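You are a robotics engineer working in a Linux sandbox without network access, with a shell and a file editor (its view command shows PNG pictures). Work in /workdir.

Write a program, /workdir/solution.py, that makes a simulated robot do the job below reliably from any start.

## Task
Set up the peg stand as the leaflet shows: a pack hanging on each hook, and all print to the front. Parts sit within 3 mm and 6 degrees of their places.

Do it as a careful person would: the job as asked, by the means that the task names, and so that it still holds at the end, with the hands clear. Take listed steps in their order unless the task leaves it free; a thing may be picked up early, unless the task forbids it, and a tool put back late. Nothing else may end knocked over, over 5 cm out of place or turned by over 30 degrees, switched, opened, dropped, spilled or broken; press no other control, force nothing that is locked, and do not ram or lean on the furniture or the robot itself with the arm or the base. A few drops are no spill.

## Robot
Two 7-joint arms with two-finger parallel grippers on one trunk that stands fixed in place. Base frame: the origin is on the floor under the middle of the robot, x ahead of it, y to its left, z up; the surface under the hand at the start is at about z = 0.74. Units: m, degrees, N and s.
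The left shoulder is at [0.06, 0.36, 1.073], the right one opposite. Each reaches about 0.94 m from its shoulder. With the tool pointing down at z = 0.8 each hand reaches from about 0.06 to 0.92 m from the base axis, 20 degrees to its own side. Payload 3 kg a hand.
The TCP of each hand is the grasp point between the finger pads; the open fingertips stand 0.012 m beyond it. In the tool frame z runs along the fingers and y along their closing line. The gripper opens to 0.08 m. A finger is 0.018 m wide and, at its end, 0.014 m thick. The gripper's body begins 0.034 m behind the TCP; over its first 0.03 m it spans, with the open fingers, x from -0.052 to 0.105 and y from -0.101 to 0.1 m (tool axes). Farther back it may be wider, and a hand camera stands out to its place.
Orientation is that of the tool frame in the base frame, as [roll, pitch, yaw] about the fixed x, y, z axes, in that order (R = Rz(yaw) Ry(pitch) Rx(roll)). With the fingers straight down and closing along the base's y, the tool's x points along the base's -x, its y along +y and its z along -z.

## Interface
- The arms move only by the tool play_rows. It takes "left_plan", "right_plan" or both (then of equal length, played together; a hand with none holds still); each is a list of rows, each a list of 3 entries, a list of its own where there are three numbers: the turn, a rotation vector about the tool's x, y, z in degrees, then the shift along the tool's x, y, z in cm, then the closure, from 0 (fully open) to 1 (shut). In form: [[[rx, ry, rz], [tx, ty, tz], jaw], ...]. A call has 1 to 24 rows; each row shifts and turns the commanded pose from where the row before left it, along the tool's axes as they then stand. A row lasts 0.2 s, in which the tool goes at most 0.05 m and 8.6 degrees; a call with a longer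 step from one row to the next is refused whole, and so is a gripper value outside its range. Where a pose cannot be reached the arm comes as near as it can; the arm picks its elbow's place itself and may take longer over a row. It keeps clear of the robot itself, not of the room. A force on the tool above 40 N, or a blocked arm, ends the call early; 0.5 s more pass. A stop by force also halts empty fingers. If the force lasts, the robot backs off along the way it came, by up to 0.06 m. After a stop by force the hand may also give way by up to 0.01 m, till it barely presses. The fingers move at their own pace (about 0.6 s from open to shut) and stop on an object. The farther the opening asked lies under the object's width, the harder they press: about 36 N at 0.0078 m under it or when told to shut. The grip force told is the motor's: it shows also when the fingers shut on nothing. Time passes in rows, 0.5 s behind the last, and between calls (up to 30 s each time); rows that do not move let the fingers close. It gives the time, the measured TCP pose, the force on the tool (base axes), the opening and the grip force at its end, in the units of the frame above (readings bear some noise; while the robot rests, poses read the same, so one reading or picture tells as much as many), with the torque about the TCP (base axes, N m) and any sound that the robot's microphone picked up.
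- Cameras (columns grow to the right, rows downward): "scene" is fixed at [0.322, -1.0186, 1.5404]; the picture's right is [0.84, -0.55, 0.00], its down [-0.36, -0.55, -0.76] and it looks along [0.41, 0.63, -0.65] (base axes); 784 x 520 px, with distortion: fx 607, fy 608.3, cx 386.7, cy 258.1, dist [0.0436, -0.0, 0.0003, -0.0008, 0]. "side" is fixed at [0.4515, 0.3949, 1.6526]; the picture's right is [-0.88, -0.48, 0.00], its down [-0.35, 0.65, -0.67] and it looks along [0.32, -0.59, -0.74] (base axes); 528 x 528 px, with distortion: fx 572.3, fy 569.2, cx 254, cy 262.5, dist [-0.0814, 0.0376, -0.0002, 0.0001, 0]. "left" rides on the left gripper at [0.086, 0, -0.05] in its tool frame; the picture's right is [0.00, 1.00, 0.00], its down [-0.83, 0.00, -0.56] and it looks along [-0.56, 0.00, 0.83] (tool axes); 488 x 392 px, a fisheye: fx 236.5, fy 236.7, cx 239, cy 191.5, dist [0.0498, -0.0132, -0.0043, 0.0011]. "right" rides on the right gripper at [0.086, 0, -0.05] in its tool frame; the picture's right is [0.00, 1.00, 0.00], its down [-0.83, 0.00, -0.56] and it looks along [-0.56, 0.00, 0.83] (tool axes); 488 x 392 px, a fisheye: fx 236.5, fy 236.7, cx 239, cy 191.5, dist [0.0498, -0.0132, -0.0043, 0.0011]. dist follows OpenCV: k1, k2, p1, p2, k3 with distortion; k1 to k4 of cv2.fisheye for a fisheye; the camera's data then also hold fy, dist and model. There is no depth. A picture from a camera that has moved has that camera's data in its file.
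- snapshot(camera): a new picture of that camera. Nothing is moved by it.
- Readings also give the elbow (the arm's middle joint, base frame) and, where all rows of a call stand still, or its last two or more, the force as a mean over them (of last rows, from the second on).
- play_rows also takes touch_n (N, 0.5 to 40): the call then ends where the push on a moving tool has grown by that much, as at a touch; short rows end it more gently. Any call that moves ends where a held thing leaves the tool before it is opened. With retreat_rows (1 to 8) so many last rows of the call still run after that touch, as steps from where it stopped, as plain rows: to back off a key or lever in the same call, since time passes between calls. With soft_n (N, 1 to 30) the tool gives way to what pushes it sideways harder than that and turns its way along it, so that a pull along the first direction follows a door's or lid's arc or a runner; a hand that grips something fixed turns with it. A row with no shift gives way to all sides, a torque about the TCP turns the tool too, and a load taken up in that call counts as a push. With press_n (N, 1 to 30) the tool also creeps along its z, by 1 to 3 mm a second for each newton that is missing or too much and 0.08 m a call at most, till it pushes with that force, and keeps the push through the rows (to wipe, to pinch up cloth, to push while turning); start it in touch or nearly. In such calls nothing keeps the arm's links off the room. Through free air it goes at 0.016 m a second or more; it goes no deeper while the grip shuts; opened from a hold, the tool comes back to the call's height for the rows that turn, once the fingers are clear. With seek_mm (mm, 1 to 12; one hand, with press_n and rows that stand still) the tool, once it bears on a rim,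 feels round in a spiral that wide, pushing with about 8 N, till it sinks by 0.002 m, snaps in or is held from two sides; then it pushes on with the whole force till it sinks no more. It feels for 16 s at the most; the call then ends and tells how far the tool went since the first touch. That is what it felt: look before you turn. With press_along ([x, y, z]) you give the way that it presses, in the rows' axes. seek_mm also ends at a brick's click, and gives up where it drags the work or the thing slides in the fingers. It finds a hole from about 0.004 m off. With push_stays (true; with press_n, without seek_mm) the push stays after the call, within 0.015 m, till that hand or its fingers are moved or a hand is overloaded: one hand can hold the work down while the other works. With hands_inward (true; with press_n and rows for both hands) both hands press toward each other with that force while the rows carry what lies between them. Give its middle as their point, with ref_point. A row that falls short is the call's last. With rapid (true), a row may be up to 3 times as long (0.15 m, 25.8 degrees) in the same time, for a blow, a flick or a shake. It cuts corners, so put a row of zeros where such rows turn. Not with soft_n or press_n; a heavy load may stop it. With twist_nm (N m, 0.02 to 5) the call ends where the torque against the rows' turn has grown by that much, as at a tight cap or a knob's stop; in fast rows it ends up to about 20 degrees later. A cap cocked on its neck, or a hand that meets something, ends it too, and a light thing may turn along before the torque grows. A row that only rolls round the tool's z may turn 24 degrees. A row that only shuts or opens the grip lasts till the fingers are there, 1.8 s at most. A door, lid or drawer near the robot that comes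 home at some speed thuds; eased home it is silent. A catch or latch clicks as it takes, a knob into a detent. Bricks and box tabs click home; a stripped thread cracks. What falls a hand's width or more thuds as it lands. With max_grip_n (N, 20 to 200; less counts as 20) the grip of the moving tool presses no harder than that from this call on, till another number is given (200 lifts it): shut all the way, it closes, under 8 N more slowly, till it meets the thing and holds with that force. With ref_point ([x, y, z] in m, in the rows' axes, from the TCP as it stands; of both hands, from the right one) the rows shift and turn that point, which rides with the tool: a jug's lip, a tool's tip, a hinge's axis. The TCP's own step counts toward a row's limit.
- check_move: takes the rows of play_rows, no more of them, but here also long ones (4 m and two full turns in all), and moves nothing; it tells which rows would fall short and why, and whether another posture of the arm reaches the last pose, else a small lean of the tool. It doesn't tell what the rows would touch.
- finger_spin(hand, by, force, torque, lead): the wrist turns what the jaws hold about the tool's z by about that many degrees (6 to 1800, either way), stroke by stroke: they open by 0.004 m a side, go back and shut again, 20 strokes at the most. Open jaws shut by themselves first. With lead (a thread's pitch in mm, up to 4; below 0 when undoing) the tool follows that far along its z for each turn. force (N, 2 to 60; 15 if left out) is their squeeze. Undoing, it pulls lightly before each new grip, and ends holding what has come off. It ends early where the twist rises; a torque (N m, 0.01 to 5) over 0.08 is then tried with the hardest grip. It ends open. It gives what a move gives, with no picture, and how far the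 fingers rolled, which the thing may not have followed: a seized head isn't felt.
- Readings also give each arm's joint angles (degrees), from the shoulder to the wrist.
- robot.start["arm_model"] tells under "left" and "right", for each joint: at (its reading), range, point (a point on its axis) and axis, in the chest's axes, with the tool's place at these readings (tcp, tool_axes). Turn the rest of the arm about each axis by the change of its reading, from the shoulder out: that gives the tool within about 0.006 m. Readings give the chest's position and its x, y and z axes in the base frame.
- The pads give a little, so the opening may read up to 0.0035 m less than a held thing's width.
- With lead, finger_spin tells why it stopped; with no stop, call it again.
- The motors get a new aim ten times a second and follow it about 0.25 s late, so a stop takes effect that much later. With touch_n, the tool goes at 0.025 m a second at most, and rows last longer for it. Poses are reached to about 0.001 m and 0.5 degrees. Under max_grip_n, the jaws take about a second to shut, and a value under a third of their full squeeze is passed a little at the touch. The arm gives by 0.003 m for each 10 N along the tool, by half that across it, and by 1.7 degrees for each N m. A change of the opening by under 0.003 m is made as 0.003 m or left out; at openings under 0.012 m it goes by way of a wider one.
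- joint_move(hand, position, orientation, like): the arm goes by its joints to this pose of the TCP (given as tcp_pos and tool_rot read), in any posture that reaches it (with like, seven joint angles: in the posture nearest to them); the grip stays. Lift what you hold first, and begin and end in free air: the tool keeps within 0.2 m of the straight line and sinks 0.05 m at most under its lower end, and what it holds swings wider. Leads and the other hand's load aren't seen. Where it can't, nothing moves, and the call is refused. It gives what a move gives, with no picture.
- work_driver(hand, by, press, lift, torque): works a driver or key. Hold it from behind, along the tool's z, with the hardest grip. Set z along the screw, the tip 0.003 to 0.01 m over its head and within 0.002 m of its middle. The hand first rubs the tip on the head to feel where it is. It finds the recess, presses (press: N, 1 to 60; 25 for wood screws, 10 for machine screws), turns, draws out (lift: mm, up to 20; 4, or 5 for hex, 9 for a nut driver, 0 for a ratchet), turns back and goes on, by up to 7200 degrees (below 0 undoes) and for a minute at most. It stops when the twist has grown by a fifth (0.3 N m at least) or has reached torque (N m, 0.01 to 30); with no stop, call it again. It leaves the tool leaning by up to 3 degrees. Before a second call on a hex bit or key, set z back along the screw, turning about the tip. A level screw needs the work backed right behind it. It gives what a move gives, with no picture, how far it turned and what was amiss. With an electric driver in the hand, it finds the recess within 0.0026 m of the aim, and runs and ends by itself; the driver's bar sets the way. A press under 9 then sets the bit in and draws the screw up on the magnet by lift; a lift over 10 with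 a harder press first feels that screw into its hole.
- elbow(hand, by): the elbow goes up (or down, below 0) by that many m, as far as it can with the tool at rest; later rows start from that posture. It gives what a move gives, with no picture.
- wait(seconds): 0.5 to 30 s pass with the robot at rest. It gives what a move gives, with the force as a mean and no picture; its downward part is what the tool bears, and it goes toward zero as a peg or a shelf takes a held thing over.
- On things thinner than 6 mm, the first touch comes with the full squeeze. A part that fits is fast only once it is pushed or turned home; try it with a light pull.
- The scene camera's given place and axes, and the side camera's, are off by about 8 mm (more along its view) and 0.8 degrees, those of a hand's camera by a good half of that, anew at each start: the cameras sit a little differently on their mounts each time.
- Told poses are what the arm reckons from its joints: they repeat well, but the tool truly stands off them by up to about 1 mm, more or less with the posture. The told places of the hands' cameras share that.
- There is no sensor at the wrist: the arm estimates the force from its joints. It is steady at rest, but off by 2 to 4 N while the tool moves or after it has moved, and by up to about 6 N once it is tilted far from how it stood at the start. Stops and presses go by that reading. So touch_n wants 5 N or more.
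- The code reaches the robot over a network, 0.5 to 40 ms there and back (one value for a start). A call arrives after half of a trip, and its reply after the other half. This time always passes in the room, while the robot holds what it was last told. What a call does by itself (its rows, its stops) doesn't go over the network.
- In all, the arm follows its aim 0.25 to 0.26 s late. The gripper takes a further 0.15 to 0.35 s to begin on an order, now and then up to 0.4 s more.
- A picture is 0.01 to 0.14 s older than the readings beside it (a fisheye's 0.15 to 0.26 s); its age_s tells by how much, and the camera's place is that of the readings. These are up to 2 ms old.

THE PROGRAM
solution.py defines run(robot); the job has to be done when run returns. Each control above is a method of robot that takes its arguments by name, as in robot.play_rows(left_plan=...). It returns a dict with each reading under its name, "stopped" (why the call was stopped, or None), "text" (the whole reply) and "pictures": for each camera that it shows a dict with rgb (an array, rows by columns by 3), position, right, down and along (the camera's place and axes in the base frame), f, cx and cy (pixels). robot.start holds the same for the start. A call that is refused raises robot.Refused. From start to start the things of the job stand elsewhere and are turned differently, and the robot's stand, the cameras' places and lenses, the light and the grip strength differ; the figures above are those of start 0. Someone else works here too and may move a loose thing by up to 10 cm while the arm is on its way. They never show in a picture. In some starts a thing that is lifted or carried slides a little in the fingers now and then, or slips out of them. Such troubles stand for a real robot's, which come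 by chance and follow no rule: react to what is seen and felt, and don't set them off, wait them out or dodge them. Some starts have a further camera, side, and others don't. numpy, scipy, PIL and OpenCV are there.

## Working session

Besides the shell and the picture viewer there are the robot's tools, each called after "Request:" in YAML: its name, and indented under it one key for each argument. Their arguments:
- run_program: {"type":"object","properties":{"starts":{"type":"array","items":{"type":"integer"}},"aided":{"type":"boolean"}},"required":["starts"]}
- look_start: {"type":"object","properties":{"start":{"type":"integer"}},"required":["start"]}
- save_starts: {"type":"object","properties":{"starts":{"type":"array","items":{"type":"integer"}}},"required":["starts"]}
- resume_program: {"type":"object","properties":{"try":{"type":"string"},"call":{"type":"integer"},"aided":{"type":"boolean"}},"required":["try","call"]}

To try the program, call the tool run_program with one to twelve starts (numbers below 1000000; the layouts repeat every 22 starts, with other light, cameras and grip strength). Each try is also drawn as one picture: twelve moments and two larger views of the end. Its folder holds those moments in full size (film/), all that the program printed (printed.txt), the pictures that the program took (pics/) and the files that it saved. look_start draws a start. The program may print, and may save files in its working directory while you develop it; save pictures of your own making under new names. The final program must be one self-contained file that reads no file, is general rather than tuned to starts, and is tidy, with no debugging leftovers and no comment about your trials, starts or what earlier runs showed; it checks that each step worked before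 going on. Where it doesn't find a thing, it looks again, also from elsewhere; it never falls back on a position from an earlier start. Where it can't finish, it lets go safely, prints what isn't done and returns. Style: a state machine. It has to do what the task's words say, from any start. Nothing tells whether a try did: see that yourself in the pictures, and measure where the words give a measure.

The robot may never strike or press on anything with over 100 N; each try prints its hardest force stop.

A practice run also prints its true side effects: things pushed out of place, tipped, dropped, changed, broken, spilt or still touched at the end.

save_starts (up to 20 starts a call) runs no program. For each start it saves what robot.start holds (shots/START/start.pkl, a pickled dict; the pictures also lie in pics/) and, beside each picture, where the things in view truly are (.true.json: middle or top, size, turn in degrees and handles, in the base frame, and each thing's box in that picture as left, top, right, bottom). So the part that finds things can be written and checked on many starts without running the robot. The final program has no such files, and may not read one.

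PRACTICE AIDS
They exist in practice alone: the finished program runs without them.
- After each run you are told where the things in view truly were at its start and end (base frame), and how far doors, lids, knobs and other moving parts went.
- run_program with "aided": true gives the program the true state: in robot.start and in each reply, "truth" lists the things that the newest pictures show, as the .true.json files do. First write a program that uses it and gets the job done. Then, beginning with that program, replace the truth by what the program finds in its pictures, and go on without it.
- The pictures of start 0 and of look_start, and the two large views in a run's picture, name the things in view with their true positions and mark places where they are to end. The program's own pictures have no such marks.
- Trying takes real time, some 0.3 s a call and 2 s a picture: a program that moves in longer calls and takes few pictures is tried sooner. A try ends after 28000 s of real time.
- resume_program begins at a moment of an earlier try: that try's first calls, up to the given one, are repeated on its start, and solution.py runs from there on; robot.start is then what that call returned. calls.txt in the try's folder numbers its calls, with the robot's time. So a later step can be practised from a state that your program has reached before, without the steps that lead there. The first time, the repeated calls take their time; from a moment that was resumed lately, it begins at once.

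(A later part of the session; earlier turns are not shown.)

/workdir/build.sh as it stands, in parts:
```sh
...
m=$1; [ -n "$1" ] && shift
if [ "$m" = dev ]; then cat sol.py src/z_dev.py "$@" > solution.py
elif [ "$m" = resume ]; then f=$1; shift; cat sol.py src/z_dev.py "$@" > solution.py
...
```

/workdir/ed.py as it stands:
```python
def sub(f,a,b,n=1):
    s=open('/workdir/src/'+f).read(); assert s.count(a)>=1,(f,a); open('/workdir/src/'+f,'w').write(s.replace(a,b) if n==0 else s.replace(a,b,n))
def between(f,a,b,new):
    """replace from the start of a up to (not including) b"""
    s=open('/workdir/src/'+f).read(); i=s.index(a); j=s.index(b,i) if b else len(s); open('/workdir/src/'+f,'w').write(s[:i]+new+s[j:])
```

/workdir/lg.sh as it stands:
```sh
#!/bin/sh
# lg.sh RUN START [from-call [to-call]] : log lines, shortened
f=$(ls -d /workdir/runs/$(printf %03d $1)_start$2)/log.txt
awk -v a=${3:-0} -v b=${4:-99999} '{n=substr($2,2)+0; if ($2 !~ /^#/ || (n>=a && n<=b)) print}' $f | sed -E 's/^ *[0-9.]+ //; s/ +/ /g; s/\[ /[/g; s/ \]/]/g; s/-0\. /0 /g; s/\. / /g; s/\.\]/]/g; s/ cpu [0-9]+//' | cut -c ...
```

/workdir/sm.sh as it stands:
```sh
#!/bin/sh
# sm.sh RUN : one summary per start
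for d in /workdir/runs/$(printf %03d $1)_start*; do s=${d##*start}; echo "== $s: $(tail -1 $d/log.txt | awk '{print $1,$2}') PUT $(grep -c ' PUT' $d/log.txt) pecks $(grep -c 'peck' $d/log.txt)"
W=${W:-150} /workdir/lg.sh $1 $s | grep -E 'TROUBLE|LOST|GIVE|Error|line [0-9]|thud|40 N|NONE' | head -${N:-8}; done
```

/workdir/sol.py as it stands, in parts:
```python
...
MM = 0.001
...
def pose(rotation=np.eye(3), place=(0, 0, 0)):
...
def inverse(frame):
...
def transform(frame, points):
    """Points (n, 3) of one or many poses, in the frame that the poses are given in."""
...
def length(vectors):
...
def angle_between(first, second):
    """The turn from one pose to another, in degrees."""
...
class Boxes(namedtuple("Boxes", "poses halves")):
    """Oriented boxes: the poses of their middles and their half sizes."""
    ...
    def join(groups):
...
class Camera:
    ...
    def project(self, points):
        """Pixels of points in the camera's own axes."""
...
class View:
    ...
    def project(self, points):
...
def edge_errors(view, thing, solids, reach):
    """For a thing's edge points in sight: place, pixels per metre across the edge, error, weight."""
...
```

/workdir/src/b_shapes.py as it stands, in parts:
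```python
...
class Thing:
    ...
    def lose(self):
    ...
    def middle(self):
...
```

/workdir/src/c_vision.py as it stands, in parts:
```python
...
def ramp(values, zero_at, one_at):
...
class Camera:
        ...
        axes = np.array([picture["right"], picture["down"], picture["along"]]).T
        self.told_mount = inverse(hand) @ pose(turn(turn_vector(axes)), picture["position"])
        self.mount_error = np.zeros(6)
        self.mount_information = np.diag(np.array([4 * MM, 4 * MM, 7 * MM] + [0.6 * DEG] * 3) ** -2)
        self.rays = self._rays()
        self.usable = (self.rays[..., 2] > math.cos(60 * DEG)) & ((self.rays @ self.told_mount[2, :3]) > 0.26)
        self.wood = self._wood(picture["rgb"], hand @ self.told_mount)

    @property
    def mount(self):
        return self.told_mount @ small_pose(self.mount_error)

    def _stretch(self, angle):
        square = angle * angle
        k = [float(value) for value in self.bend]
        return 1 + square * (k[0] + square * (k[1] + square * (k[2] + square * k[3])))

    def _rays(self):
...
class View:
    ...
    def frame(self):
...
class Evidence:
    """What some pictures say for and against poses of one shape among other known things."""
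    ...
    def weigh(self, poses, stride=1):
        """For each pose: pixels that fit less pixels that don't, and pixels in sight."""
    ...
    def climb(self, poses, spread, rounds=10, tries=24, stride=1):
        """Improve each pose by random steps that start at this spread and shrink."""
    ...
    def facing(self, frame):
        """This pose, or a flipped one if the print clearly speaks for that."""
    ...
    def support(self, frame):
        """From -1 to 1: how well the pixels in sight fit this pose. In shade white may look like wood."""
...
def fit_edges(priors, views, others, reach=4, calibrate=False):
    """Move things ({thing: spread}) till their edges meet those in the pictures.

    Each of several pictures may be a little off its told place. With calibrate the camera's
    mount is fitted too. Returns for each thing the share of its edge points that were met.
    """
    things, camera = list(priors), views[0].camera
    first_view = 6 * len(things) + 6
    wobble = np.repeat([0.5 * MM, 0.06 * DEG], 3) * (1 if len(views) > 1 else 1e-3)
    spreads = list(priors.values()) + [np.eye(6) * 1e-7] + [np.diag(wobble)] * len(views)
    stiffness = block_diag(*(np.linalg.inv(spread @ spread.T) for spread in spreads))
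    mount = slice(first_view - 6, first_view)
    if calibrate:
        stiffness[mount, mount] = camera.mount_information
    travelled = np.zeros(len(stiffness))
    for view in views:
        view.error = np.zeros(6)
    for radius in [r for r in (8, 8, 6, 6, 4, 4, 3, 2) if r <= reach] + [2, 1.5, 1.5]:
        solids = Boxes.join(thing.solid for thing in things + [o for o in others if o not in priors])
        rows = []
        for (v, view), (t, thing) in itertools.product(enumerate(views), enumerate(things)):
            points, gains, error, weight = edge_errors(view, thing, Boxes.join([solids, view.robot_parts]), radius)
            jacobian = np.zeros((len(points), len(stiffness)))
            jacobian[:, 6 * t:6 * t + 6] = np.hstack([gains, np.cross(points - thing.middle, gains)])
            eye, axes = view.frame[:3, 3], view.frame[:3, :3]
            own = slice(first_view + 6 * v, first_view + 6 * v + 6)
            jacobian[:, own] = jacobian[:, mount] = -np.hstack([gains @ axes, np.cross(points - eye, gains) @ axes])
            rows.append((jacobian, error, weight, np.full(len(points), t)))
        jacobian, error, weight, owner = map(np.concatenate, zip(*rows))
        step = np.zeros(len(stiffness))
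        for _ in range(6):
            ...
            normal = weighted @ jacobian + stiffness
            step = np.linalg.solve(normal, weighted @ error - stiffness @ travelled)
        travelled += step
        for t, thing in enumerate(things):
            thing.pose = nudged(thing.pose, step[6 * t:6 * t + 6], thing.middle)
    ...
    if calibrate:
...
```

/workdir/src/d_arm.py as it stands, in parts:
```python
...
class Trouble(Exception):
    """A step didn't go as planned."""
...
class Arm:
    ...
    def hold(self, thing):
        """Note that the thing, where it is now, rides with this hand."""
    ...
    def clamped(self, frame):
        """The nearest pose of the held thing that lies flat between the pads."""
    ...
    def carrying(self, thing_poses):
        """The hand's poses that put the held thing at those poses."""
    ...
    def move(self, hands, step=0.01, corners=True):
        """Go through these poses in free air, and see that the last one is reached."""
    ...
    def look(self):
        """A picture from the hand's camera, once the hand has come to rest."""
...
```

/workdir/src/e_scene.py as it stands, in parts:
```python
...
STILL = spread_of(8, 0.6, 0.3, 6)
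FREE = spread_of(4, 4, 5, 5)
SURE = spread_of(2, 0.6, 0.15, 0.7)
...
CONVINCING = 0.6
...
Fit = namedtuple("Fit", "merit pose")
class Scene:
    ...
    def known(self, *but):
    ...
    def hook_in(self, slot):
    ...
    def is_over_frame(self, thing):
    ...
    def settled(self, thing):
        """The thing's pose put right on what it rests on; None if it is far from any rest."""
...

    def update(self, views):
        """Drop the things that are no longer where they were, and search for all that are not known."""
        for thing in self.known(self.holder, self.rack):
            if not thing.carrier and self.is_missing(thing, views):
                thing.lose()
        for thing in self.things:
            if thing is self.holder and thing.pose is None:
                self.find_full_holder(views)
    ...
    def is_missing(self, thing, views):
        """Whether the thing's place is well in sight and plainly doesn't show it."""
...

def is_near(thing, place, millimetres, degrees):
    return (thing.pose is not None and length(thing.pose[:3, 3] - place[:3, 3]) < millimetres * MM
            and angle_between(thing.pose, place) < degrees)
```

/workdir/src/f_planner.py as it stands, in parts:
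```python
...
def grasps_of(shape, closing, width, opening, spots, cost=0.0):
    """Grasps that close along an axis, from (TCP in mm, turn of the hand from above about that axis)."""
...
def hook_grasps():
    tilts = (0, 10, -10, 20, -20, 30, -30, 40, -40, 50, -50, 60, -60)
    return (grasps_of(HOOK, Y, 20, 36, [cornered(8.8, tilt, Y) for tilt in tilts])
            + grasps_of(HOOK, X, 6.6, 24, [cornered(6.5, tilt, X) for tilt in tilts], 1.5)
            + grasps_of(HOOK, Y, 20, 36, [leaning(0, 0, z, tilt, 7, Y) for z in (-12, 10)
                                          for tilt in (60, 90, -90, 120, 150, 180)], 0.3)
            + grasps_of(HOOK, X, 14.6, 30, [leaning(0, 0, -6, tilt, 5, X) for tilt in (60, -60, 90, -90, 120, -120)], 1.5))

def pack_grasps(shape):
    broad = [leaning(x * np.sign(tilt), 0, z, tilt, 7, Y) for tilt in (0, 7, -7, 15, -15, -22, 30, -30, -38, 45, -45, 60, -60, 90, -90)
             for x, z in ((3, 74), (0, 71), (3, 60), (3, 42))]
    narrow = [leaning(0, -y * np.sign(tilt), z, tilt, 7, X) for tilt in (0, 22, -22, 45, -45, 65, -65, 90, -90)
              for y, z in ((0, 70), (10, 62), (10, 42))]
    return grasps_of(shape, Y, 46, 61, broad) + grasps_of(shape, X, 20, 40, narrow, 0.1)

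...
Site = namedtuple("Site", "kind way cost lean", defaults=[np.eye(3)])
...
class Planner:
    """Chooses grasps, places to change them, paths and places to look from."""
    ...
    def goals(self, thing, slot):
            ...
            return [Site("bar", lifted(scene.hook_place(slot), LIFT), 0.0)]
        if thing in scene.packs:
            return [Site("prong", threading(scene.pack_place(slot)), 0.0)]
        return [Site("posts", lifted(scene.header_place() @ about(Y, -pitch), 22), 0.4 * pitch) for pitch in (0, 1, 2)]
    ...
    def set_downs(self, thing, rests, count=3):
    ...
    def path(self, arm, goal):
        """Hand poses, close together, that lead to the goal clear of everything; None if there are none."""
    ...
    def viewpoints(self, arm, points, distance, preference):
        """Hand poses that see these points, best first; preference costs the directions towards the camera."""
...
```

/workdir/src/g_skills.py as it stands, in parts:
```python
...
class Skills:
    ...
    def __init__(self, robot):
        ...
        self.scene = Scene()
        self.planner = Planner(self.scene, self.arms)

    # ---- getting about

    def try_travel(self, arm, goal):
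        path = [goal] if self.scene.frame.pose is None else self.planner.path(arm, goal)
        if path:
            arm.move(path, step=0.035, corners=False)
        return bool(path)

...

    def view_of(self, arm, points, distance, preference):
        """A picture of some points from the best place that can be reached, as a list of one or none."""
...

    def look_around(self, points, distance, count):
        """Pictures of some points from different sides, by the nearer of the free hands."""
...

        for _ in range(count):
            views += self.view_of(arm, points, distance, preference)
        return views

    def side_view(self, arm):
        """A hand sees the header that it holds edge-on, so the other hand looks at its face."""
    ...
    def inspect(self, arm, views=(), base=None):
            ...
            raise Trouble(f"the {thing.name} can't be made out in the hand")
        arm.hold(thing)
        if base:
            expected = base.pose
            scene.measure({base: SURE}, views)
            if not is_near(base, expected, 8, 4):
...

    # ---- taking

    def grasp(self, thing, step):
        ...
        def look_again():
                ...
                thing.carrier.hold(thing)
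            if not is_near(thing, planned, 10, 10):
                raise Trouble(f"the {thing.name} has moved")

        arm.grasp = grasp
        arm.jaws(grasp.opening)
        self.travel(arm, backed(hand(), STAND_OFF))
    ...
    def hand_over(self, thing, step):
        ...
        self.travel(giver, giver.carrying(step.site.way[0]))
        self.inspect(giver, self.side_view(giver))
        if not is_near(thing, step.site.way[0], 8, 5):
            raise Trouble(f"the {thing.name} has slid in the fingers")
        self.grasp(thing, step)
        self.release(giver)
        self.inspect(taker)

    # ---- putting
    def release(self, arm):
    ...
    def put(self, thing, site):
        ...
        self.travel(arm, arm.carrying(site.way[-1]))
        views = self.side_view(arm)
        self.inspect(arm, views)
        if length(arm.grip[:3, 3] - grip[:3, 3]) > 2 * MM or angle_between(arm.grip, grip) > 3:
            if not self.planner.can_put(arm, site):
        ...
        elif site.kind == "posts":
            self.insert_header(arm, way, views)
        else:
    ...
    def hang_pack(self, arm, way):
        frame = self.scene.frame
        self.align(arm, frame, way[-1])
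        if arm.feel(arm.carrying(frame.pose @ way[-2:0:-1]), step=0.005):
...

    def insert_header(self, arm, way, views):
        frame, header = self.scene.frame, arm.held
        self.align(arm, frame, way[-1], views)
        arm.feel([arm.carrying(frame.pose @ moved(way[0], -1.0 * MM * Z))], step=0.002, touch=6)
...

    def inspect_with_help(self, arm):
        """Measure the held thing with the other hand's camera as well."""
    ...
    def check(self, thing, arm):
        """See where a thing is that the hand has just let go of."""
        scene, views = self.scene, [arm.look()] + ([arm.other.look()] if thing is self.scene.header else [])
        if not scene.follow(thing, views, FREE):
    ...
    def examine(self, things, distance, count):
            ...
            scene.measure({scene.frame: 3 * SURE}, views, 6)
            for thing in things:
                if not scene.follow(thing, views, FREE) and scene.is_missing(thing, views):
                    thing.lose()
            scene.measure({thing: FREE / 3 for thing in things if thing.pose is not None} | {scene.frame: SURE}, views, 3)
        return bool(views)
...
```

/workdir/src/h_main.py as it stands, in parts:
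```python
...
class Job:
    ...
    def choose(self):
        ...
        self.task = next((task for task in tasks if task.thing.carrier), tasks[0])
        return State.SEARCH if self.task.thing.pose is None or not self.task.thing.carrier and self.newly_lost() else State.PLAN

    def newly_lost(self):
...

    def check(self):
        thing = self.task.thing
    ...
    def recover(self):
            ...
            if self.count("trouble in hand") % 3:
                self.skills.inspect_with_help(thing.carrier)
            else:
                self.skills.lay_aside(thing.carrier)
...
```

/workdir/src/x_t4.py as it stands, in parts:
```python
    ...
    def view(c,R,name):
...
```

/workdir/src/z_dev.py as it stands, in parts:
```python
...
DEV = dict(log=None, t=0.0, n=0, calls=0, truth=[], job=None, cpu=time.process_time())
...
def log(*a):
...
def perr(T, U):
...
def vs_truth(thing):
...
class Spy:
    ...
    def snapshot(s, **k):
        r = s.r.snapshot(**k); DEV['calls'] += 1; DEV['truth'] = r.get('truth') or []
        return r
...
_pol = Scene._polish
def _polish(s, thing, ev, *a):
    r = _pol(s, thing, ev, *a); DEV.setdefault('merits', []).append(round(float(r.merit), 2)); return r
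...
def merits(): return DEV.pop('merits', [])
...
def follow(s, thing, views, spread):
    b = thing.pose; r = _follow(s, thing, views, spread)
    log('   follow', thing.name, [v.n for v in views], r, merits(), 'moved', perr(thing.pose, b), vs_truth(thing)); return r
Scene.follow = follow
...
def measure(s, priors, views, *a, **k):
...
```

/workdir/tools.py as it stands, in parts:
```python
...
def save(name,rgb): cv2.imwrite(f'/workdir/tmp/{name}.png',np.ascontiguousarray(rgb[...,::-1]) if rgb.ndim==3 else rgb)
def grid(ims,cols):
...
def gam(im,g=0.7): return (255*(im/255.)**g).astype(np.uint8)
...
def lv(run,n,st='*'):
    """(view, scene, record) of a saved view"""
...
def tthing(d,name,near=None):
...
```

View /workdir/tmp/a.png

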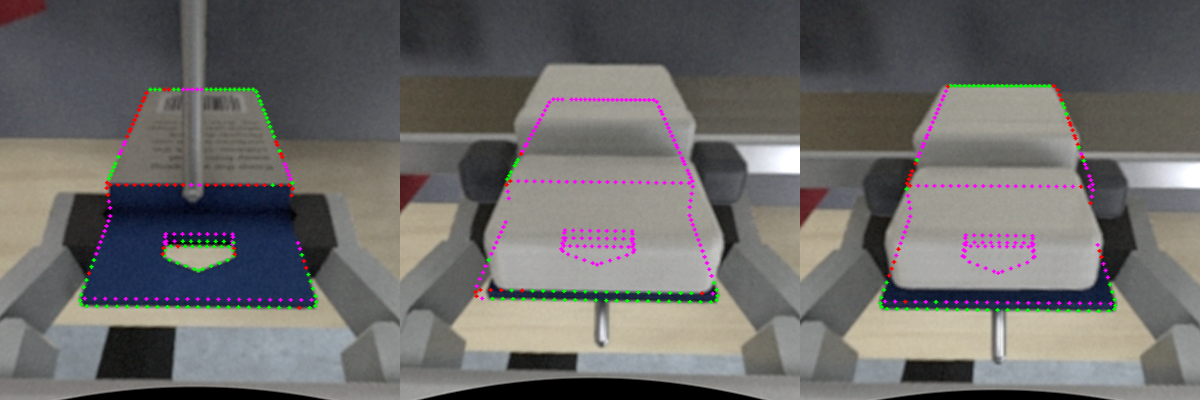

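```bash
cd /workdir && python3 - <<'E'
from ed import *
# size nuisance in the edge fit
sub('c_vision.py','''    Each of several pictures may be a little off its told place. With calibrate the camera's
    mount is fitted too. Returns''','''    Each of several pictures may be a little off its told place, and blur may change a thing's
    apparent size. With calibrate the camera's mount is fitted too. Returns''')
sub('c_vision.py','''[np.diag(wobble)] * len(views)
''','''[np.diag(wobble)] * len(views)
    spreads.append(np.diag([0.8 * MM / thing.shape.radius for thing in things]))
''')
sub('c_vision.py','''            eye, axes = view.frame''','''            jacobian[:, t - len(things)] = (gains * (points - thing.middle)).sum(1)
            eye, axes = view.frame''')
sub('c_vision.py','''        travelled += step
''','''        travelled[:-len(things)] += step[:-len(things)]
''')
between('e_scene.py','    def _polish(','    def update(','''    def _polish(self, thing, evidence, start, reach, may_flip=True):
        """The edge fit from a start, with its merit; one that rests properly is preferred to a free one."""
        thing.pose = start
        if thing.carrier:
            trials = [(thing.carrier.clamped(start), thing.carrier.slack, 0.3)]
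        else:
            trials = [(self.settled(thing), STILL, 0.15)] + [(start, FREE, 0)] * (thing in self.parts)
        results = []
        for thing.pose, freedom, bonus in trials:
            if thing.pose is not None:
                met = fit_edges({thing: freedom}, evidence.views, self.known(), reach)[thing]
                found = evidence.facing(thing.pose) if may_flip else thing.pose
                results.append(Fit(met + evidence.support(found) + bonus, found))
        return max(results, key=lambda fit: fit.merit)

    def follow(self, thing, views, spread):
        """Measure a thing that is about where it was; tell whether it is really there."""
        evidence, before = Evidence(thing.shape, views, self.known(thing), self.table), thing.pose
        may_flip = not (thing.carrier or self.is_over_frame(thing))
        near, far = (self._polish(thing, evidence, start, 4 if thing in self.parts else 8, may_flip)
                     for start in (before, evidence.climb(before[None], spread, tries=60)[0]))
        possible = not thing.carrier or thing.carrier.may_hold(far.pose)
        best = far if possible and far.merit > near.merit + 0.05 else near
        thing.pose = best.pose if best.merit > CONVINCING else before
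        return best.merit > CONVINCING

    def drop_missing(self, views):
        """Forget the places of loose things that are no longer there; tell whether there were any."""
        missing = [thing for thing in self.known(self.frame, self.holder, self.rack) if not thing.carrier
                   and self.is_missing(thing, views) and not self.follow(thing, views, STILL)]
        for thing in missing:
            thing.lose()
        return bool(missing)

''')
between('e_scene.py','    def update(','        for thing in self.things:\n            if thing is self.holder','''    def update(self, views):
        """Search the pictures for all things that are not known, or no longer where they were."""
        self.drop_missing(views)
''')
between('e_scene.py','def is_near(','','''def is_near(thing, place, millimetres, degrees):
    return (thing.pose is not None and angle_between(thing.pose, place) < degrees
            and length(thing.middle - transform(place, thing.shape.middle[None])[0]) < millimetres * MM)
''')
sub('d_arm.py','''    @property
    def slack''','''    def may_hold(self, frame):
        """Whether the held thing can have slid to this pose."""
        return length((frame @ inverse(self.grip))[:3, 3] - self.pose[:3, 3]) < 12 * MM

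    @property
    def slack''')
sub('f_planner.py','for tilt in tilts], 1.5)','for tilt in tilts])')
sub('f_planner.py','for tilt in (60, -60, 90, -90, 120, -120)], 1.5))','for tilt in (60, -60, 90, -90, 120, -120)], 0.3))')
sub('f_planner.py','''        if thing in scene.packs:
            return [Site("prong"''','''        if thing in scene.packs and not scene.hook_in(slot):
            return self.set_downs(thing, thing.shape.rests[:1])
        if thing in scene.packs:
            return [Site("prong"''')
sub('g_skills.py','''        self.planner = Planner(self.scene, self.arms)
''','''        self.planner = Planner(self.scene, self.arms)
        self.watcher = None
''')
sub('g_skills.py','''        path = [goal] if self.scene.frame.pose is None else self.planner.path(arm, goal)
        if path:
''','''        path = [goal] if self.scene.frame.pose is None else self.planner.path(arm, goal)
        if path:
            self.watcher = None
''')
between('g_skills.py','    def view_of(','    def look_around(','''    def face(self, arm, points, distance, preference):
        """Go to the best place for seeing some points; tell whether one was reached."""
        return any(self.try_travel(arm, hand) for hand in self.planner.viewpoints(arm, points, distance, preference))

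''')
sub('g_skills.py','''        for _ in range(count):
            views += self.view_of(arm, points, distance, preference)
''','''        for _ in range(count):
            if self.face(arm, points, distance, preference):
                views.append(arm.look())
''')
between('g_skills.py','    def side_view(','    # ---- taking','''    def watch(self, arm, *later_poses):
        """A hand sees what it holds edge-on, so the other hand is brought to look from the side."""
        thing, closing = arm.held, arm.pose[:3, 1]
        points = transform(np.array([thing.pose, *later_poses]), thing.shape.points[::12]).reshape(-1, 3)
        if not arm.other.held and self.face(arm.other, points, 0.14 + thing.shape.radius, lambda ways: (
                4 * ramp(abs(ways @ closing), 0.85, 0.2) + 4 * ramp(ways[:, 2], 0.5, 0.2))):
            self.watcher = arm.other

    def looks(self, arm):
        return [arm.look()] + ([self.watcher.look()] if self.watcher is arm.other else [])

    def inspect(self, arm, base=None):
        """Measure how the held thing sits in the hand, and with it the thing that it is to go on."""
        scene, thing, views = self.scene, arm.held, self.looks(arm)
        if base:
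            expected = base.pose
            scene.measure({base: SURE}, views)
            if not is_near(base, expected, 8, 4):
                raise Trouble(f"the {base.name} has moved")
        if Evidence(thing.shape, views, scene.known(thing)).weigh(thing.pose[None])[1][0] > 300:
            if not (scene.follow(thing, views, arm.slack) or scene.follow(thing, views, 4 * arm.slack)):
                raise Trouble(f"the {thing.name} can't be made out in the hand")
            if base:
                scene.measure({thing: arm.slack, base: SURE}, views, 2)
            arm.hold(thing)
        return views

    def align(self, arm, base, relative):
        """Bring the held thing to a pose that is given in the axes of another thing."""
        for _ in range(3):
            self.inspect(arm, base)
            goal = base.pose @ relative
            close = is_near(arm.held, goal, 3, 3)
            if not is_near(arm.held, goal, 15, 12):
                break
            arm.move([arm.carrying(goal)], step=0.005)
            if close:
                return
        raise Trouble(f"the {arm.held.name} keeps moving in the hand")

''')
sub('g_skills.py','''            if not is_near(thing, planned, 10, 10):
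                raise Trouble(f"the {thing.name} has moved")
''','''            if not is_near(thing, planned, 10, 10):
                raise Trouble(f"the {thing.name} has moved")
            if len(views) == 1 and self.scene.drop_missing(views):
                raise Trouble("something has been moved")
''')
sub('g_skills.py','''        arm.hold(thing)
        self.inspect(arm)

    def hand_over''','''        arm.hold(thing)

    def hand_over''')
sub('g_skills.py','''        self.inspect(giver, self.side_view(giver))
''','''        self.watch(giver)
        self.inspect(giver)
''')
sub('g_skills.py','''        self.release(giver)
        self.inspect(taker)
''','''        self.release(giver)
''')
sub('g_skills.py','''        views = self.side_view(arm)
        self.inspect(arm, views)
''','''        self.watch(arm, site.way[0])
        if scene.drop_missing(self.inspect(arm)):
            raise Trouble("something has been moved")
''')
sub('g_skills.py','self.insert_header(arm, way, views)','self.insert_header(arm, way)')
sub('g_skills.py','def insert_header(self, arm, way, views)','def insert_header(self, arm, way)')
sub('g_skills.py','self.align(arm, frame, way[-1], views)','self.align(arm, frame, way[-1])')
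between('g_skills.py','    def inspect_with_help(','    def check(','')
sub('g_skills.py','''[arm.look()] + ([arm.other.look()] if thing is self.scene.header else [])''','self.looks(arm)')
sub('g_skills.py','''            for thing in things:
                if not scene.follow(thing, views, FREE) and scene.is_missing(thing, views):
                    thing.lose()
''','''            for thing in things:
                scene.follow(thing, views, FREE)
            scene.update(views)
''')
sub('h_main.py','''                self.skills.inspect_with_help(thing.carrier)
''','''                self.skills.watch(thing.carrier)
                self.skills.inspect(thing.carrier)
''')
sub('h_main.py','''self.task.thing.pose is None or not self.task.thing.carrier and self.newly_lost()''','''self.task.thing.pose is None or self.newly_lost()''')
sub('z_dev.py',"def _polish(s, thing, ev, *a):","def _polish(s, thing, ev, *a):")
sub('z_dev.py',"    log('   follow', thing.name, [v.n for v in views], r, merits(), 'moved', perr(thing.pose, b), vs_truth(thing)); return r","    log('   follow', thing.name, [v.n for v in views], r, merits(), 'moved', perr(thing.pose, b), vs_truth(thing)); return r")
# truth: merge what the newest pictures of both hands show; errors relative to the frame's
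sub('z_dev.py',"DEV['truth'] = r.get('truth') or []","DEV['truth'] = (r.get('truth') or []) + [t for t in DEV['truth'] if DEV.get('tt') == DEV['calls'] - 2 and t['name'] not in [u['name'] for u in r.get('truth') or []]]; DEV['tt'] = DEV['calls']")
E
./build.sh dev && python3 -c "import solution"; sed -n 1,40p t_plan.py
```

```text
from tools import *
import sol as S, time, sys
class R: pass
def setup(n):
    r=R(); r.start=start(0); arms=[S.Arm(r,'left'),S.Arm(r,'right')]
    arms[0].other,arms[1].other=arms[1],arms[0]
    sc=S.Scene(); s=shot(8,'v2',22); cam=S.Camera(s['pic'],S.pose(s['R'],s['p']))
    for a in arms: a.camera=cam
    sc.table=S.Table([mkview(shot(8,v,22),cam) for v in 'v0 v1 v2 v3 v4'.split()]); hk=0
    for k,sh,T in true_things(truth(n)):
        if k=='hook': sc.hooks[hk].pose=T; hk+=1
        else: [t for t in sc.things if t.shape is sh][0].pose=T
    H=sc.header.pose; sc.holder.pose=H@S.shift(0,0,-6); sc.rack.pose=H@S.shift(-135,-30,-6)
    sc.table.grid[...,1]+=H[1,3]-0.03
    return sc,arms
def gdesc(g):
    T=g.pose; return '%s(%s) from %s cam%s'%('xyz'[abs(T[:3,1]).argmax()],(T[:3,3]*1e3).round().astype(int),(-T[:3,2]).round(2),(T[:3,0]).round(1))
def desc(r):
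    if r is None: return 'NONE'
    return ' | '.join(f"{s.site.kind}{s.site.way[0][:3,3].round(2) if s.site.kind!='origin' else ''} {s.arm.side[0]} "+(gdesc(s.grasp) if s.grasp else 'c%.1f'%s.site.cost)+(' LEAN%s'%np.degrees(S.turn_vector(s.site.lean)).round() if s.site.lean.trace()<2.9999 else '') for s in r)
if __name__=='__main__':
  for n in map(int,sys.argv[1:]):
    sc,arms=setup(n); t=time.time(); P=S.Planner(sc,arms); print(n,[len(v) for v in P.grasps.values()],round(time.time()-t,1))
    free=[2,1,0]
    for h in sc.hooks:
        t=time.time(); r=P.route(h,P.goals(h,free[0])); print(' hook',round(time.time()-t,1),desc(r)); h.pose=sc.hook_place(free.pop(0))
    for k,p in enumerate(sc.packs):
        t=time.time(); r=P.route(p,P.goals(p,k)); print(' pack',round(time.time()-t,1),desc(r)); p.pose=sc.pack_place(k)
    t=time.time(); r=P.route(sc.header,P.goals(sc.header,0)); print(' head',round(time.time()-t,1),desc(r))
```

Request:
run_program:
  starts: [10,1]
  aided: true

```text
start 10: the program ran to its end; ended at 251 s after 168 calls; force stops 0; side effects: none; picture: runs/013_start10/film.png
truly, at the start (base frame, m): display hook middle [0.68, 0.115, 0.785], turned -90.0 degrees; pack of hair pins middle [0.632, -0.496, 0.793], turned -39.0 degrees; display hook middle [0.68, 0.05, 0.785], turned -90.0 degrees; pack of hair ties middle [0.564, -0.216, 0.793], turned 95.0 degrees; display hook middle [0.68, -0.015, 0.785], turned -90.0 degrees; pack of hair clips middle [0.579, -0.423, 0.793], turned -3.0 degrees; header board middle [0.845, 0.08, 0.781], turned -90.0 degrees; peg stand frame middle [0.76, -0.25, 0.848], turned -90.0 degrees
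truly, at the end (base frame, m): display hook middle [0.77, -0.165, 0.9], turned -90.0 degrees; pack of hair pins middle [0.632, -0.496, 0.793], turned -39.0 degrees; display hook middle [0.77, -0.25, 0.9], turned -91.0 degrees; pack of hair ties middle [0.564, -0.216, 0.793], turned 95.0 degrees; display hook middle [0.77, -0.335, 0.9], turned -90.0 degrees; pack of hair clips middle [0.579, -0.423, 0.793], turned -3.0 degrees; header board middle [0.845, 0.08, 0.781], turned -90.0 degrees; peg stand frame middle [0.76, -0.25, 0.848], turned -90.0 degrees
ne 2012, in g
    r = f(*a, **k); after(r, *a, **k); return r
  File "solution.py", line 1373, in route
    finish = {arm: self.costs(arm, goals, grasps, obstacles) + fit for arm in self.arms}
                   ~~~~~~~~~~^^^^^^^^^^^^^^^^^^^^^^^^^^^^^^^
  File "solution.py", line 1320, in costs
    hands = leant(ways[:, None] @ grips[None, :, None], leans[:, None, None]).reshape(-1, 3, 4, 4)
                  ~~~~~~~~~~~~~~^~~~~~~~~~~~~~~~~~~~~~
ValueError: matmul: Input operand 1 has a mismatch in its core dimension 0, with gufunc signature (n?,k),(k,m?)->(n?,m?) (size 0 is different from 4)

start 1: the program ran to its end; ended at 236 s after 169 calls; force stops 0; side effects: none; picture: runs/013_start1/film.png
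truly, at the start (base frame, m): display hook middle [0.68, 0.215, 0.785], turned -90.0 degrees; pack of hair pins middle [0.662, -0.374, 0.793], turned 126.0 degrees; display hook middle [0.68, 0.15, 0.785], turned -90.0 degrees; pack of hair ties middle [0.639, -0.136, 0.793], turned -110.0 degrees; display hook middle [0.68, 0.085, 0.785], turned -90.0 degrees; pack of hair clips middle [0.812, -0.442, 0.793], turned 36.0 degrees; header board middle [0.845, 0.18, 0.781], turned -90.0 degrees; peg stand frame middle [0.76, -0.15, 0.848], turned -90.0 degrees
truly, at the end (base frame, m): display hook middle [0.77, -0.065, 0.9], turned -91.0 degrees; pack of hair pins middle [0.662, -0.374, 0.793], turned 126.0 degrees; display hook middle [0.77, -0.15, 0.9], turned -90.0 degrees; pack of hair ties middle [0.639, -0.136, 0.793], turned -110.0 degrees; display hook middle [0.77, -0.235, 0.9], turned -90.0 degrees; pack of hair clips middle [0.812, -0.442, 0.793], turned 36.0 degrees; header board middle [0.845, 0.18, 0.781], turned -90.0 degrees; peg stand frame middle [0.76, -0.15, 0.848], turned -90.0 degrees; leaflet middle [0.999, -0.388, 0.873], turned -88.0 degrees
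ne 2012, in g
    r = f(*a, **k); after(r, *a, **k); return r
  File "solution.py", line 1373, in route
    finish = {arm: self.costs(arm, goals, grasps, obstacles) + fit for arm in self.arms}
                   ~~~~~~~~~~^^^^^^^^^^^^^^^^^^^^^^^^^^^^^^^
  File "solution.py", line 1320, in costs
    hands = leant(ways[:, None] @ grips[None, :, None], leans[:, None, None]).reshape(-1, 3, 4, 4)
                  ~~~~~~~~~~~~~~^~~~~~~~~~~~~~~~~~~~~~
ValueError: matmul: Input operand 1 has a mismatch in its core dimension 0, with gufunc signature (n?,k),(k,m?)->(n?,m?) (size 0 is different from 4)
```

```bash
cd /workdir && python3 - <<'E'
from ed import *
sub('f_planner.py','grasps_of(shape, Y, 46, 61, broad) + grasps_of(shape, X, 20, 40, narrow, 0.1)','grasps_of(shape, Y, 45.2, 61, broad) + grasps_of(shape, X, 19.4, 40, narrow, 0.1)')
sub('f_planner.py','for x, z in ((3, 74), (0, 71), (3, 60), (3, 42))]','for x, z in ((3, 75), (0, 73), (3, 60), (3, 42))]')
E
./build.sh dev && python3 t_plan.py 1 2>&1 | cut -c1-170 | tail -8; ./lg.sh 13 1 29 | grep -E 'follow hook \[[0-9]+, [0-9]+\]|feel|TROUBLE' | cut -c1-125 | sed -n '2,14p'
```

```text
1 [82, 150, 118, 118, 118] 0.3
 hook 0.1 origin r x([ 0  7 20]) from [-0.   -0.17  0.98] cam[ 0.  -1.  -0.2] | bar[ 0.8  -0.24  0.9 ] r c0.0
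 hook 0.2 origin r x([ 0 -1 21]) from [-0.   -0.64  0.77] cam[-0.   0.8  0.6] | bar[ 0.8  -0.15  0.9 ] r c0.0
 hook 0.2 origin r x([ 0 -1 21]) from [-0.   -0.64  0.77] cam[-0.   0.8  0.6] | bar[ 0.8  -0.06  0.9 ] r c0.0
 pack 0.4 origin r y([-5  0 82]) from [-0.26 -0.    0.97] cam[ 1.  -0.   0.3] | prong[ 0.76 -0.06  0.79] r c0.0
 pack 0.5 origin r y([-6  0 81]) from [-0.37 -0.    0.93] cam[ 0.9 -0.   0.4] | prong[ 0.76 -0.15  0.79] r c0.0
 pack 0.2 origin r y([-4  0 82]) from [-0.12 -0.    0.99] cam[ 1.  -0.   0.1] | prong[ 0.76 -0.24  0.79] r c0.0
 head 2.2 origin l x([  0 126  64]) from [-0. -0.  1.] cam[-0.  1.  0.] | hand-over[0.62 0.1  0.91] r x([  0 -25  68]) from [-0.   -0.67  0.74] cam[-0.   0.7  0.7] | post
#50 follow hook [12, 13] True [1.47, 1.47] moved [-0.2 -0.2 0.4 -0.7 -0.2 -0.2] ERR [0.2 0 1.1] yaw -0.2 tilt 1.1/0
#54 follow hook [14, 15] True [1.52, 1.49] moved [0 0.1 -0.2 -0.1 0 -0] ERR [0.2 0 0.9] yaw -0.2 tilt 1.2/0
#60 follow hook [16, 17] True [1.32, 1.32] moved [0.1 0 0.2 0.4 0.2 0.2] ERR [0 0.2 0.8] yaw -0.7 tilt 0.3/1
#63 feel right False left [0.3 -0.3 3.4 -0.2 0.1 -0.1] F [-1.6 3.2 9.8]
#67 follow hook [18, 19] True [1.27, 1.26] moved [0.4 0.2 -1.2 0.8 0.1 0.3] ERR [0.5 0.1 -0.5] yaw 0.1 tilt 0.6/0
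#73 follow hook [20, 21] True [1.3, 1.31] moved [-0.5 -0.1 0.3 0.3 -0.6 -0.2] ERR [0.1 0.1 -0.5] yaw -0.2 tilt 1.0/0
#83 follow hook [23, 22] True [1.31, 1.31] moved [0.2 -0.1 -0.1 -0.2 -0.1 -0.3] ERR [0.7 -0.7 -0.1] yaw -1.6 tilt 0.4/1
#96 follow hook [25, 26] True [1.16, 0.92] moved [0.1 0.5 1.1 0.4 0 0.1] ERR [0.8 -0.5 0.7] yaw 0.0 tilt 0.4/0
#100 follow hook [27, 28] True [1.15, 1.19] moved [0 0.2 0 -0.1 0 0] ERR [0.8 -0.3 0.7] yaw 0.1 tilt 0.4/0
#105 follow hook [29, 30] True [1.16, 1.18] moved [-0.1 0.3 -0.4 0.4 0 -0.1] ERR [0.9 0 0.4] yaw -0.0 tilt 0.5/1
#111 follow hook [31, 32] True [1.22, 1.26] moved [0 0.5 -0.1 0.8 -0.1 0] ERR [0.4 -0.1 0.9] yaw 0.1 tilt 1.0/1
#114 feel right False left [-0.1 -0.2 4.3 0.2 -0.1 -0.2] F [-3.2 3.1 8.4]
#118 follow hook [33, 34] True [0.99, 1.0] moved [-0.1 0.4 -0.5 1.2 -0.2 -0.1] ERR [0.6 -0.2 0.3] yaw -0.4 tilt 1.4/1
```

Request:
run_program:
  starts: [10,1]
  aided: true

```text
start 10: the program ran to its end; ended at 589 s after 354 calls; force stops 0; side effects: none; picture: runs/014_start10/film.png
truly, at the start (base frame, m): display hook middle [0.68, 0.115, 0.785], turned -90.0 degrees; pack of hair pins middle [0.632, -0.496, 0.793], turned -39.0 degrees; display hook middle [0.68, 0.05, 0.785], turned -90.0 degrees; pack of hair ties middle [0.564, -0.216, 0.793], turned 95.0 degrees; display hook middle [0.68, -0.015, 0.785], turned -90.0 degrees; pack of hair clips middle [0.579, -0.423, 0.793], turned -3.0 degrees; header board middle [0.845, 0.08, 0.781], turned -90.0 degrees; peg stand frame middle [0.76, -0.25, 0.848], turned -90.0 degrees
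truly, at the end (base frame, m): display hook middle [0.77, -0.166, 0.899], turned -90.0 degrees; pack of hair pins middle [0.767, -0.166, 0.839], turned -90.0 degrees; display hook middle [0.77, -0.25, 0.899], turned -90.0 degrees; pack of hair ties middle [0.767, -0.25, 0.839], turned -90.0 degrees; display hook middle [0.77, -0.335, 0.899], turned -90.0 degrees; pack of hair clips middle [0.766, -0.335, 0.839], turned -90.0 degrees; header board middle [0.631, 0.267, 0.775], turned -90.0 degrees
PICK: the header has moved
HAND_OVER: the header has moved
HAND_OVER: the header has slid in the fingers
HAND_OVER: the header has moved
SURVEY: the left arm has no free path
SURVEY: the left arm has no free path
SURVEY: the left arm has no free path
SURVEY: the left arm has no free path
Not in place: header
FINISH: the left arm has no free path

start 1: the program ran to its end; ended at 435 s after 306 calls; force stops 0; side effects: none; picture: runs/014_start1/film.png
truly, at the start (base frame, m): display hook middle [0.68, 0.215, 0.785], turned -90.0 degrees; pack of hair pins middle [0.662, -0.374, 0.793], turned 126.0 degrees; display hook middle [0.68, 0.15, 0.785], turned -90.0 degrees; pack of hair ties middle [0.639, -0.136, 0.793], turned -110.0 degrees; display hook middle [0.68, 0.085, 0.785], turned -90.0 degrees; pack of hair clips middle [0.812, -0.442, 0.793], turned 36.0 degrees; header board middle [0.845, 0.18, 0.781], turned -90.0 degrees; peg stand frame middle [0.76, -0.15, 0.848], turned -90.0 degrees
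truly, at the end (base frame, m): display hook middle [0.77, -0.065, 0.899], turned -90.0 degrees; pack of hair pins middle [0.765, -0.065, 0.839], turned -90.0 degrees; display hook middle [0.77, -0.15, 0.899], turned -90.0 degrees; pack of hair ties middle [0.765, -0.15, 0.839], turned -90.0 degrees; display hook middle [0.77, -0.235, 0.899], turned -90.0 degrees; pack of hair clips middle [0.766, -0.235, 0.839], turned -89.0 degrees; header board middle [0.845, 0.18, 0.781], turned -90.0 degrees; peg stand frame middle [0.76, -0.15, 0.848], turned -90.0 degrees
PICK: the header has moved
PICK: the header has moved
PLAN: there is no way to put the header in its place
PLAN: there is no way to put the header in its place
PLAN: there is no way to put the header in its place
PLAN: there is no way to put the header in its place
PLAN: there is no way to put the header in its place
PLAN: there is no way to put the header in its place
PLAN: there is no way to put the header in its place
PLAN: there is no way to put the header in its place
PLAN: there is no way to put the header in its place
PLAN: there is no way to put the header in its place
PLAN: there is no way to put the header in its place
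Not in place: header
FINISH: the left arm has no free path
```

```bash
cd /workdir && for s in 1 10; do ./lg.sh 14 $s 200 | awk '/PICK \(.header/{p=1} p' | grep -v -E 'CHOOSE|PLAN|measure' | head -$((s==1?9:22)) | cut -c1-150; echo; done
```

```text
#278 PICK ('header', None)
#284 follow header [77] True [1.98, 1.98] moved [-1.3 -0.5 -0.1 -0.2 0.4 -0.1] ERR [-0.3 -0.2 -0.2] yaw -0.1 tilt 0.2/0
#288 follow header [78, 77] True [2.06, 2.06] moved [0.2 0.2 70 -179.9 0.5 0.4] ERR [-0.3 -0.1 -0.3] yaw -0.2 tilt 179.9/0
#288 TROUBLE the header has moved
#288 RECOVER ('header', None)
#294 follow header [79, 80] True [1.87, 1.86] moved [0.1 0.6 -70.1 179.8 -0.7 -0.8] ERR [0.1 0.7 -0.3] yaw -0.3 tilt 0.4/0
#294 route origin lean0 left x[0 50 64] from[0 21 98] cam[0 10 -2] | hand-over (0.6250 0.1000 0.9050)[0 0 0] right x[0 -70 64] from[0 -21 98] cam[0 -1
#294 PICK ('header', None)
#298 follow header [81] True [2.09, 2.09] moved [-0.7 -0.2 0.7 0 0.1 0.1] ERR [-0.2 0.1 -0.1] yaw -0.1 tilt 0.1/0

#267 PICK ('header', None)
#273 follow header [70] True [1.75, 1.86] moved [0 -9.3 0.6 0.1 -0.2 -0.1] ERR [0.6 -9.3 0.1] yaw -0.2 tilt 0.3/0
#277 follow header [71, 70] True [1.94, 1.81] moved [-0.2 -0.1 -0.2 -0.9 -0.2 180] ERR [0.5 -9.4 -0.1] yaw 179.8 tilt 0.3/0
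#277 TROUBLE the header has moved
#277 RECOVER ('header', None)
#283 follow header [72, 73] True [1.94, 0.64] moved [0.5 9.2 0.1 0.5 0 -179.9] ERR [1.1 -0.1 0] yaw -0.2 tilt 0.1/0
#283 route origin lean0 left x[0 126 64] from[0 37 93] cam[0 -9 4] | hand-over (0.6250 0.1000 0.9050)[0 0 0] right x[0 -50 68] from[0 -67 74] cam[0 7 
#283 PICK ('header', None)
#287 follow header [74] True [0.26, 2.05] moved [-3.3 -2.9 -0.1 -0.1 0.8 0.1] ERR [-1.7 -2.9 -0.1] yaw -0.1 tilt 0.6/0
#291 follow header [75, 74] True [2.08, 2.08] moved [-0.4 0.5 -0.3 -0.1 0.4 -0] ERR [-1.8 -2.4 -0.5] yaw -0.1 tilt 1.0/0
#295 follow header [76, 75, 74] True [2.05, 2.05] moved [0.2 0.3 -0.6 -0.3 -0.2 0.1] ERR [-1.8 -2 -1.1] yaw -0.1 tilt 0.9/0
#297 jaws left 0 {'max_grip_n': 200} -> 0.0041 F [-0.6 0.5 -0.7]
#299 jaws left 0 {'max_grip_n': 200} -> 0.0041 F [-4.1 1.6 -1.7]
#299 route hand-over (0.6250 0.1000 0.9050)[0 0 0] right x[0 -50 68] from[0 -67 74] cam[0 7 7] | posts lean0 right 
#299 HAND_OVER ('header', None)
#305 follow header [77, 78] True [1.99, 1.98] moved [-0.2 1 0.2 0.5 -0.3 0] ERR [-0.1 -1.3 -0.2] yaw 0.1 tilt 0.5/1
#311 follow header [80, 79] True [1.87, 1.86] moved [-1.1 -0.3 -9.3 -0.3 1.4 -0] ERR [-0.3 -1.4 -9.5] yaw 0.0 tilt 1.2/1
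#315 follow header [81, 80, 79] True [1.98, 1.95] moved [0.1 -0.5 -1.6 -0.4 0 0] ERR [-0.2 -1.7 -11] yaw 0.0 tilt 1.2/1
#315 TROUBLE the header has moved
#315 RECOVER ('header', None)
#320 follow header [82, 83] True [1.55, 1.83] moved [-0.6 1.4 -0.9 0.8 0.2 -0.1] ERR [-0.7 -0.7 -11.9] yaw -0.0 tilt 1.4/1
#320 route hand-over (0.6050 0.0000 1.0050)[0 0 0] right x[0 -50 68] from[0 -67 74] cam[0 7 7] | posts lean0 right 
```

```bash
cd /workdir && cat > tmp/a.py <<'E'
import sys; sys.path.insert(0,'/workdir')
from tools import *
import sol as S
ims=[]
for st,n in (('1',78),('10',70),('10',74),('10',78),('10',79),('10',80)):
    v,sc,d=lv(14,n,st); t=tthing(d,'header'); im=gam(v.rgb,.8).copy()
    p,g,e,wt=S.edge_errors(v,t,S.Boxes.join([o.solid for o in sc.known(sc.header)]+[t.solid,v.robot_parts]),2)
    for q,ee,ww in zip(v.project(p),e,wt): cv2.circle(im,tuple((q*16).astype(int)),12,(0,255,0) if abs(ee)<1.2 and ww>.5 else (255,255,0) if ww>.5 else (0,0,255),-1,cv2.LINE_AA,4)
    ims.append(im[:340,30:460]); ev=S.Evidence(t.shape,[v],sc.known(sc.header),sc.table); print(n,np.array(ev.weigh(t.pose@t.shape.flips)).round().tolist())
save('a',grid(ims,3))
E
python3 tmp/a.py
```

```text
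78 [[1116.0, 1456.0, 1563.0, 1515.0], [1641.0, 1695.0, 1641.0, 1695.0]]
70 [[559.0, 554.0, 687.0, 518.0], [966.0, 1001.0, 966.0, 1001.0]]
74 [[1233.0, 1338.0, 1285.0, 1356.0], [1498.0, 1498.0, 1498.0, 1498.0]]
78 [[9504.0, -5278.0, 7873.0, -5344.0], [10611.0, 10582.0, 10616.0, 10573.0]]
79 [[3257.0, 2959.0, 3243.0, 2992.0], [3662.0, 3661.0, 3663.0, 3662.0]]
80 [[1840.0, 1815.0, 1908.0, 1913.0], [2040.0, 2014.0, 2040.0, 2040.0]]
```

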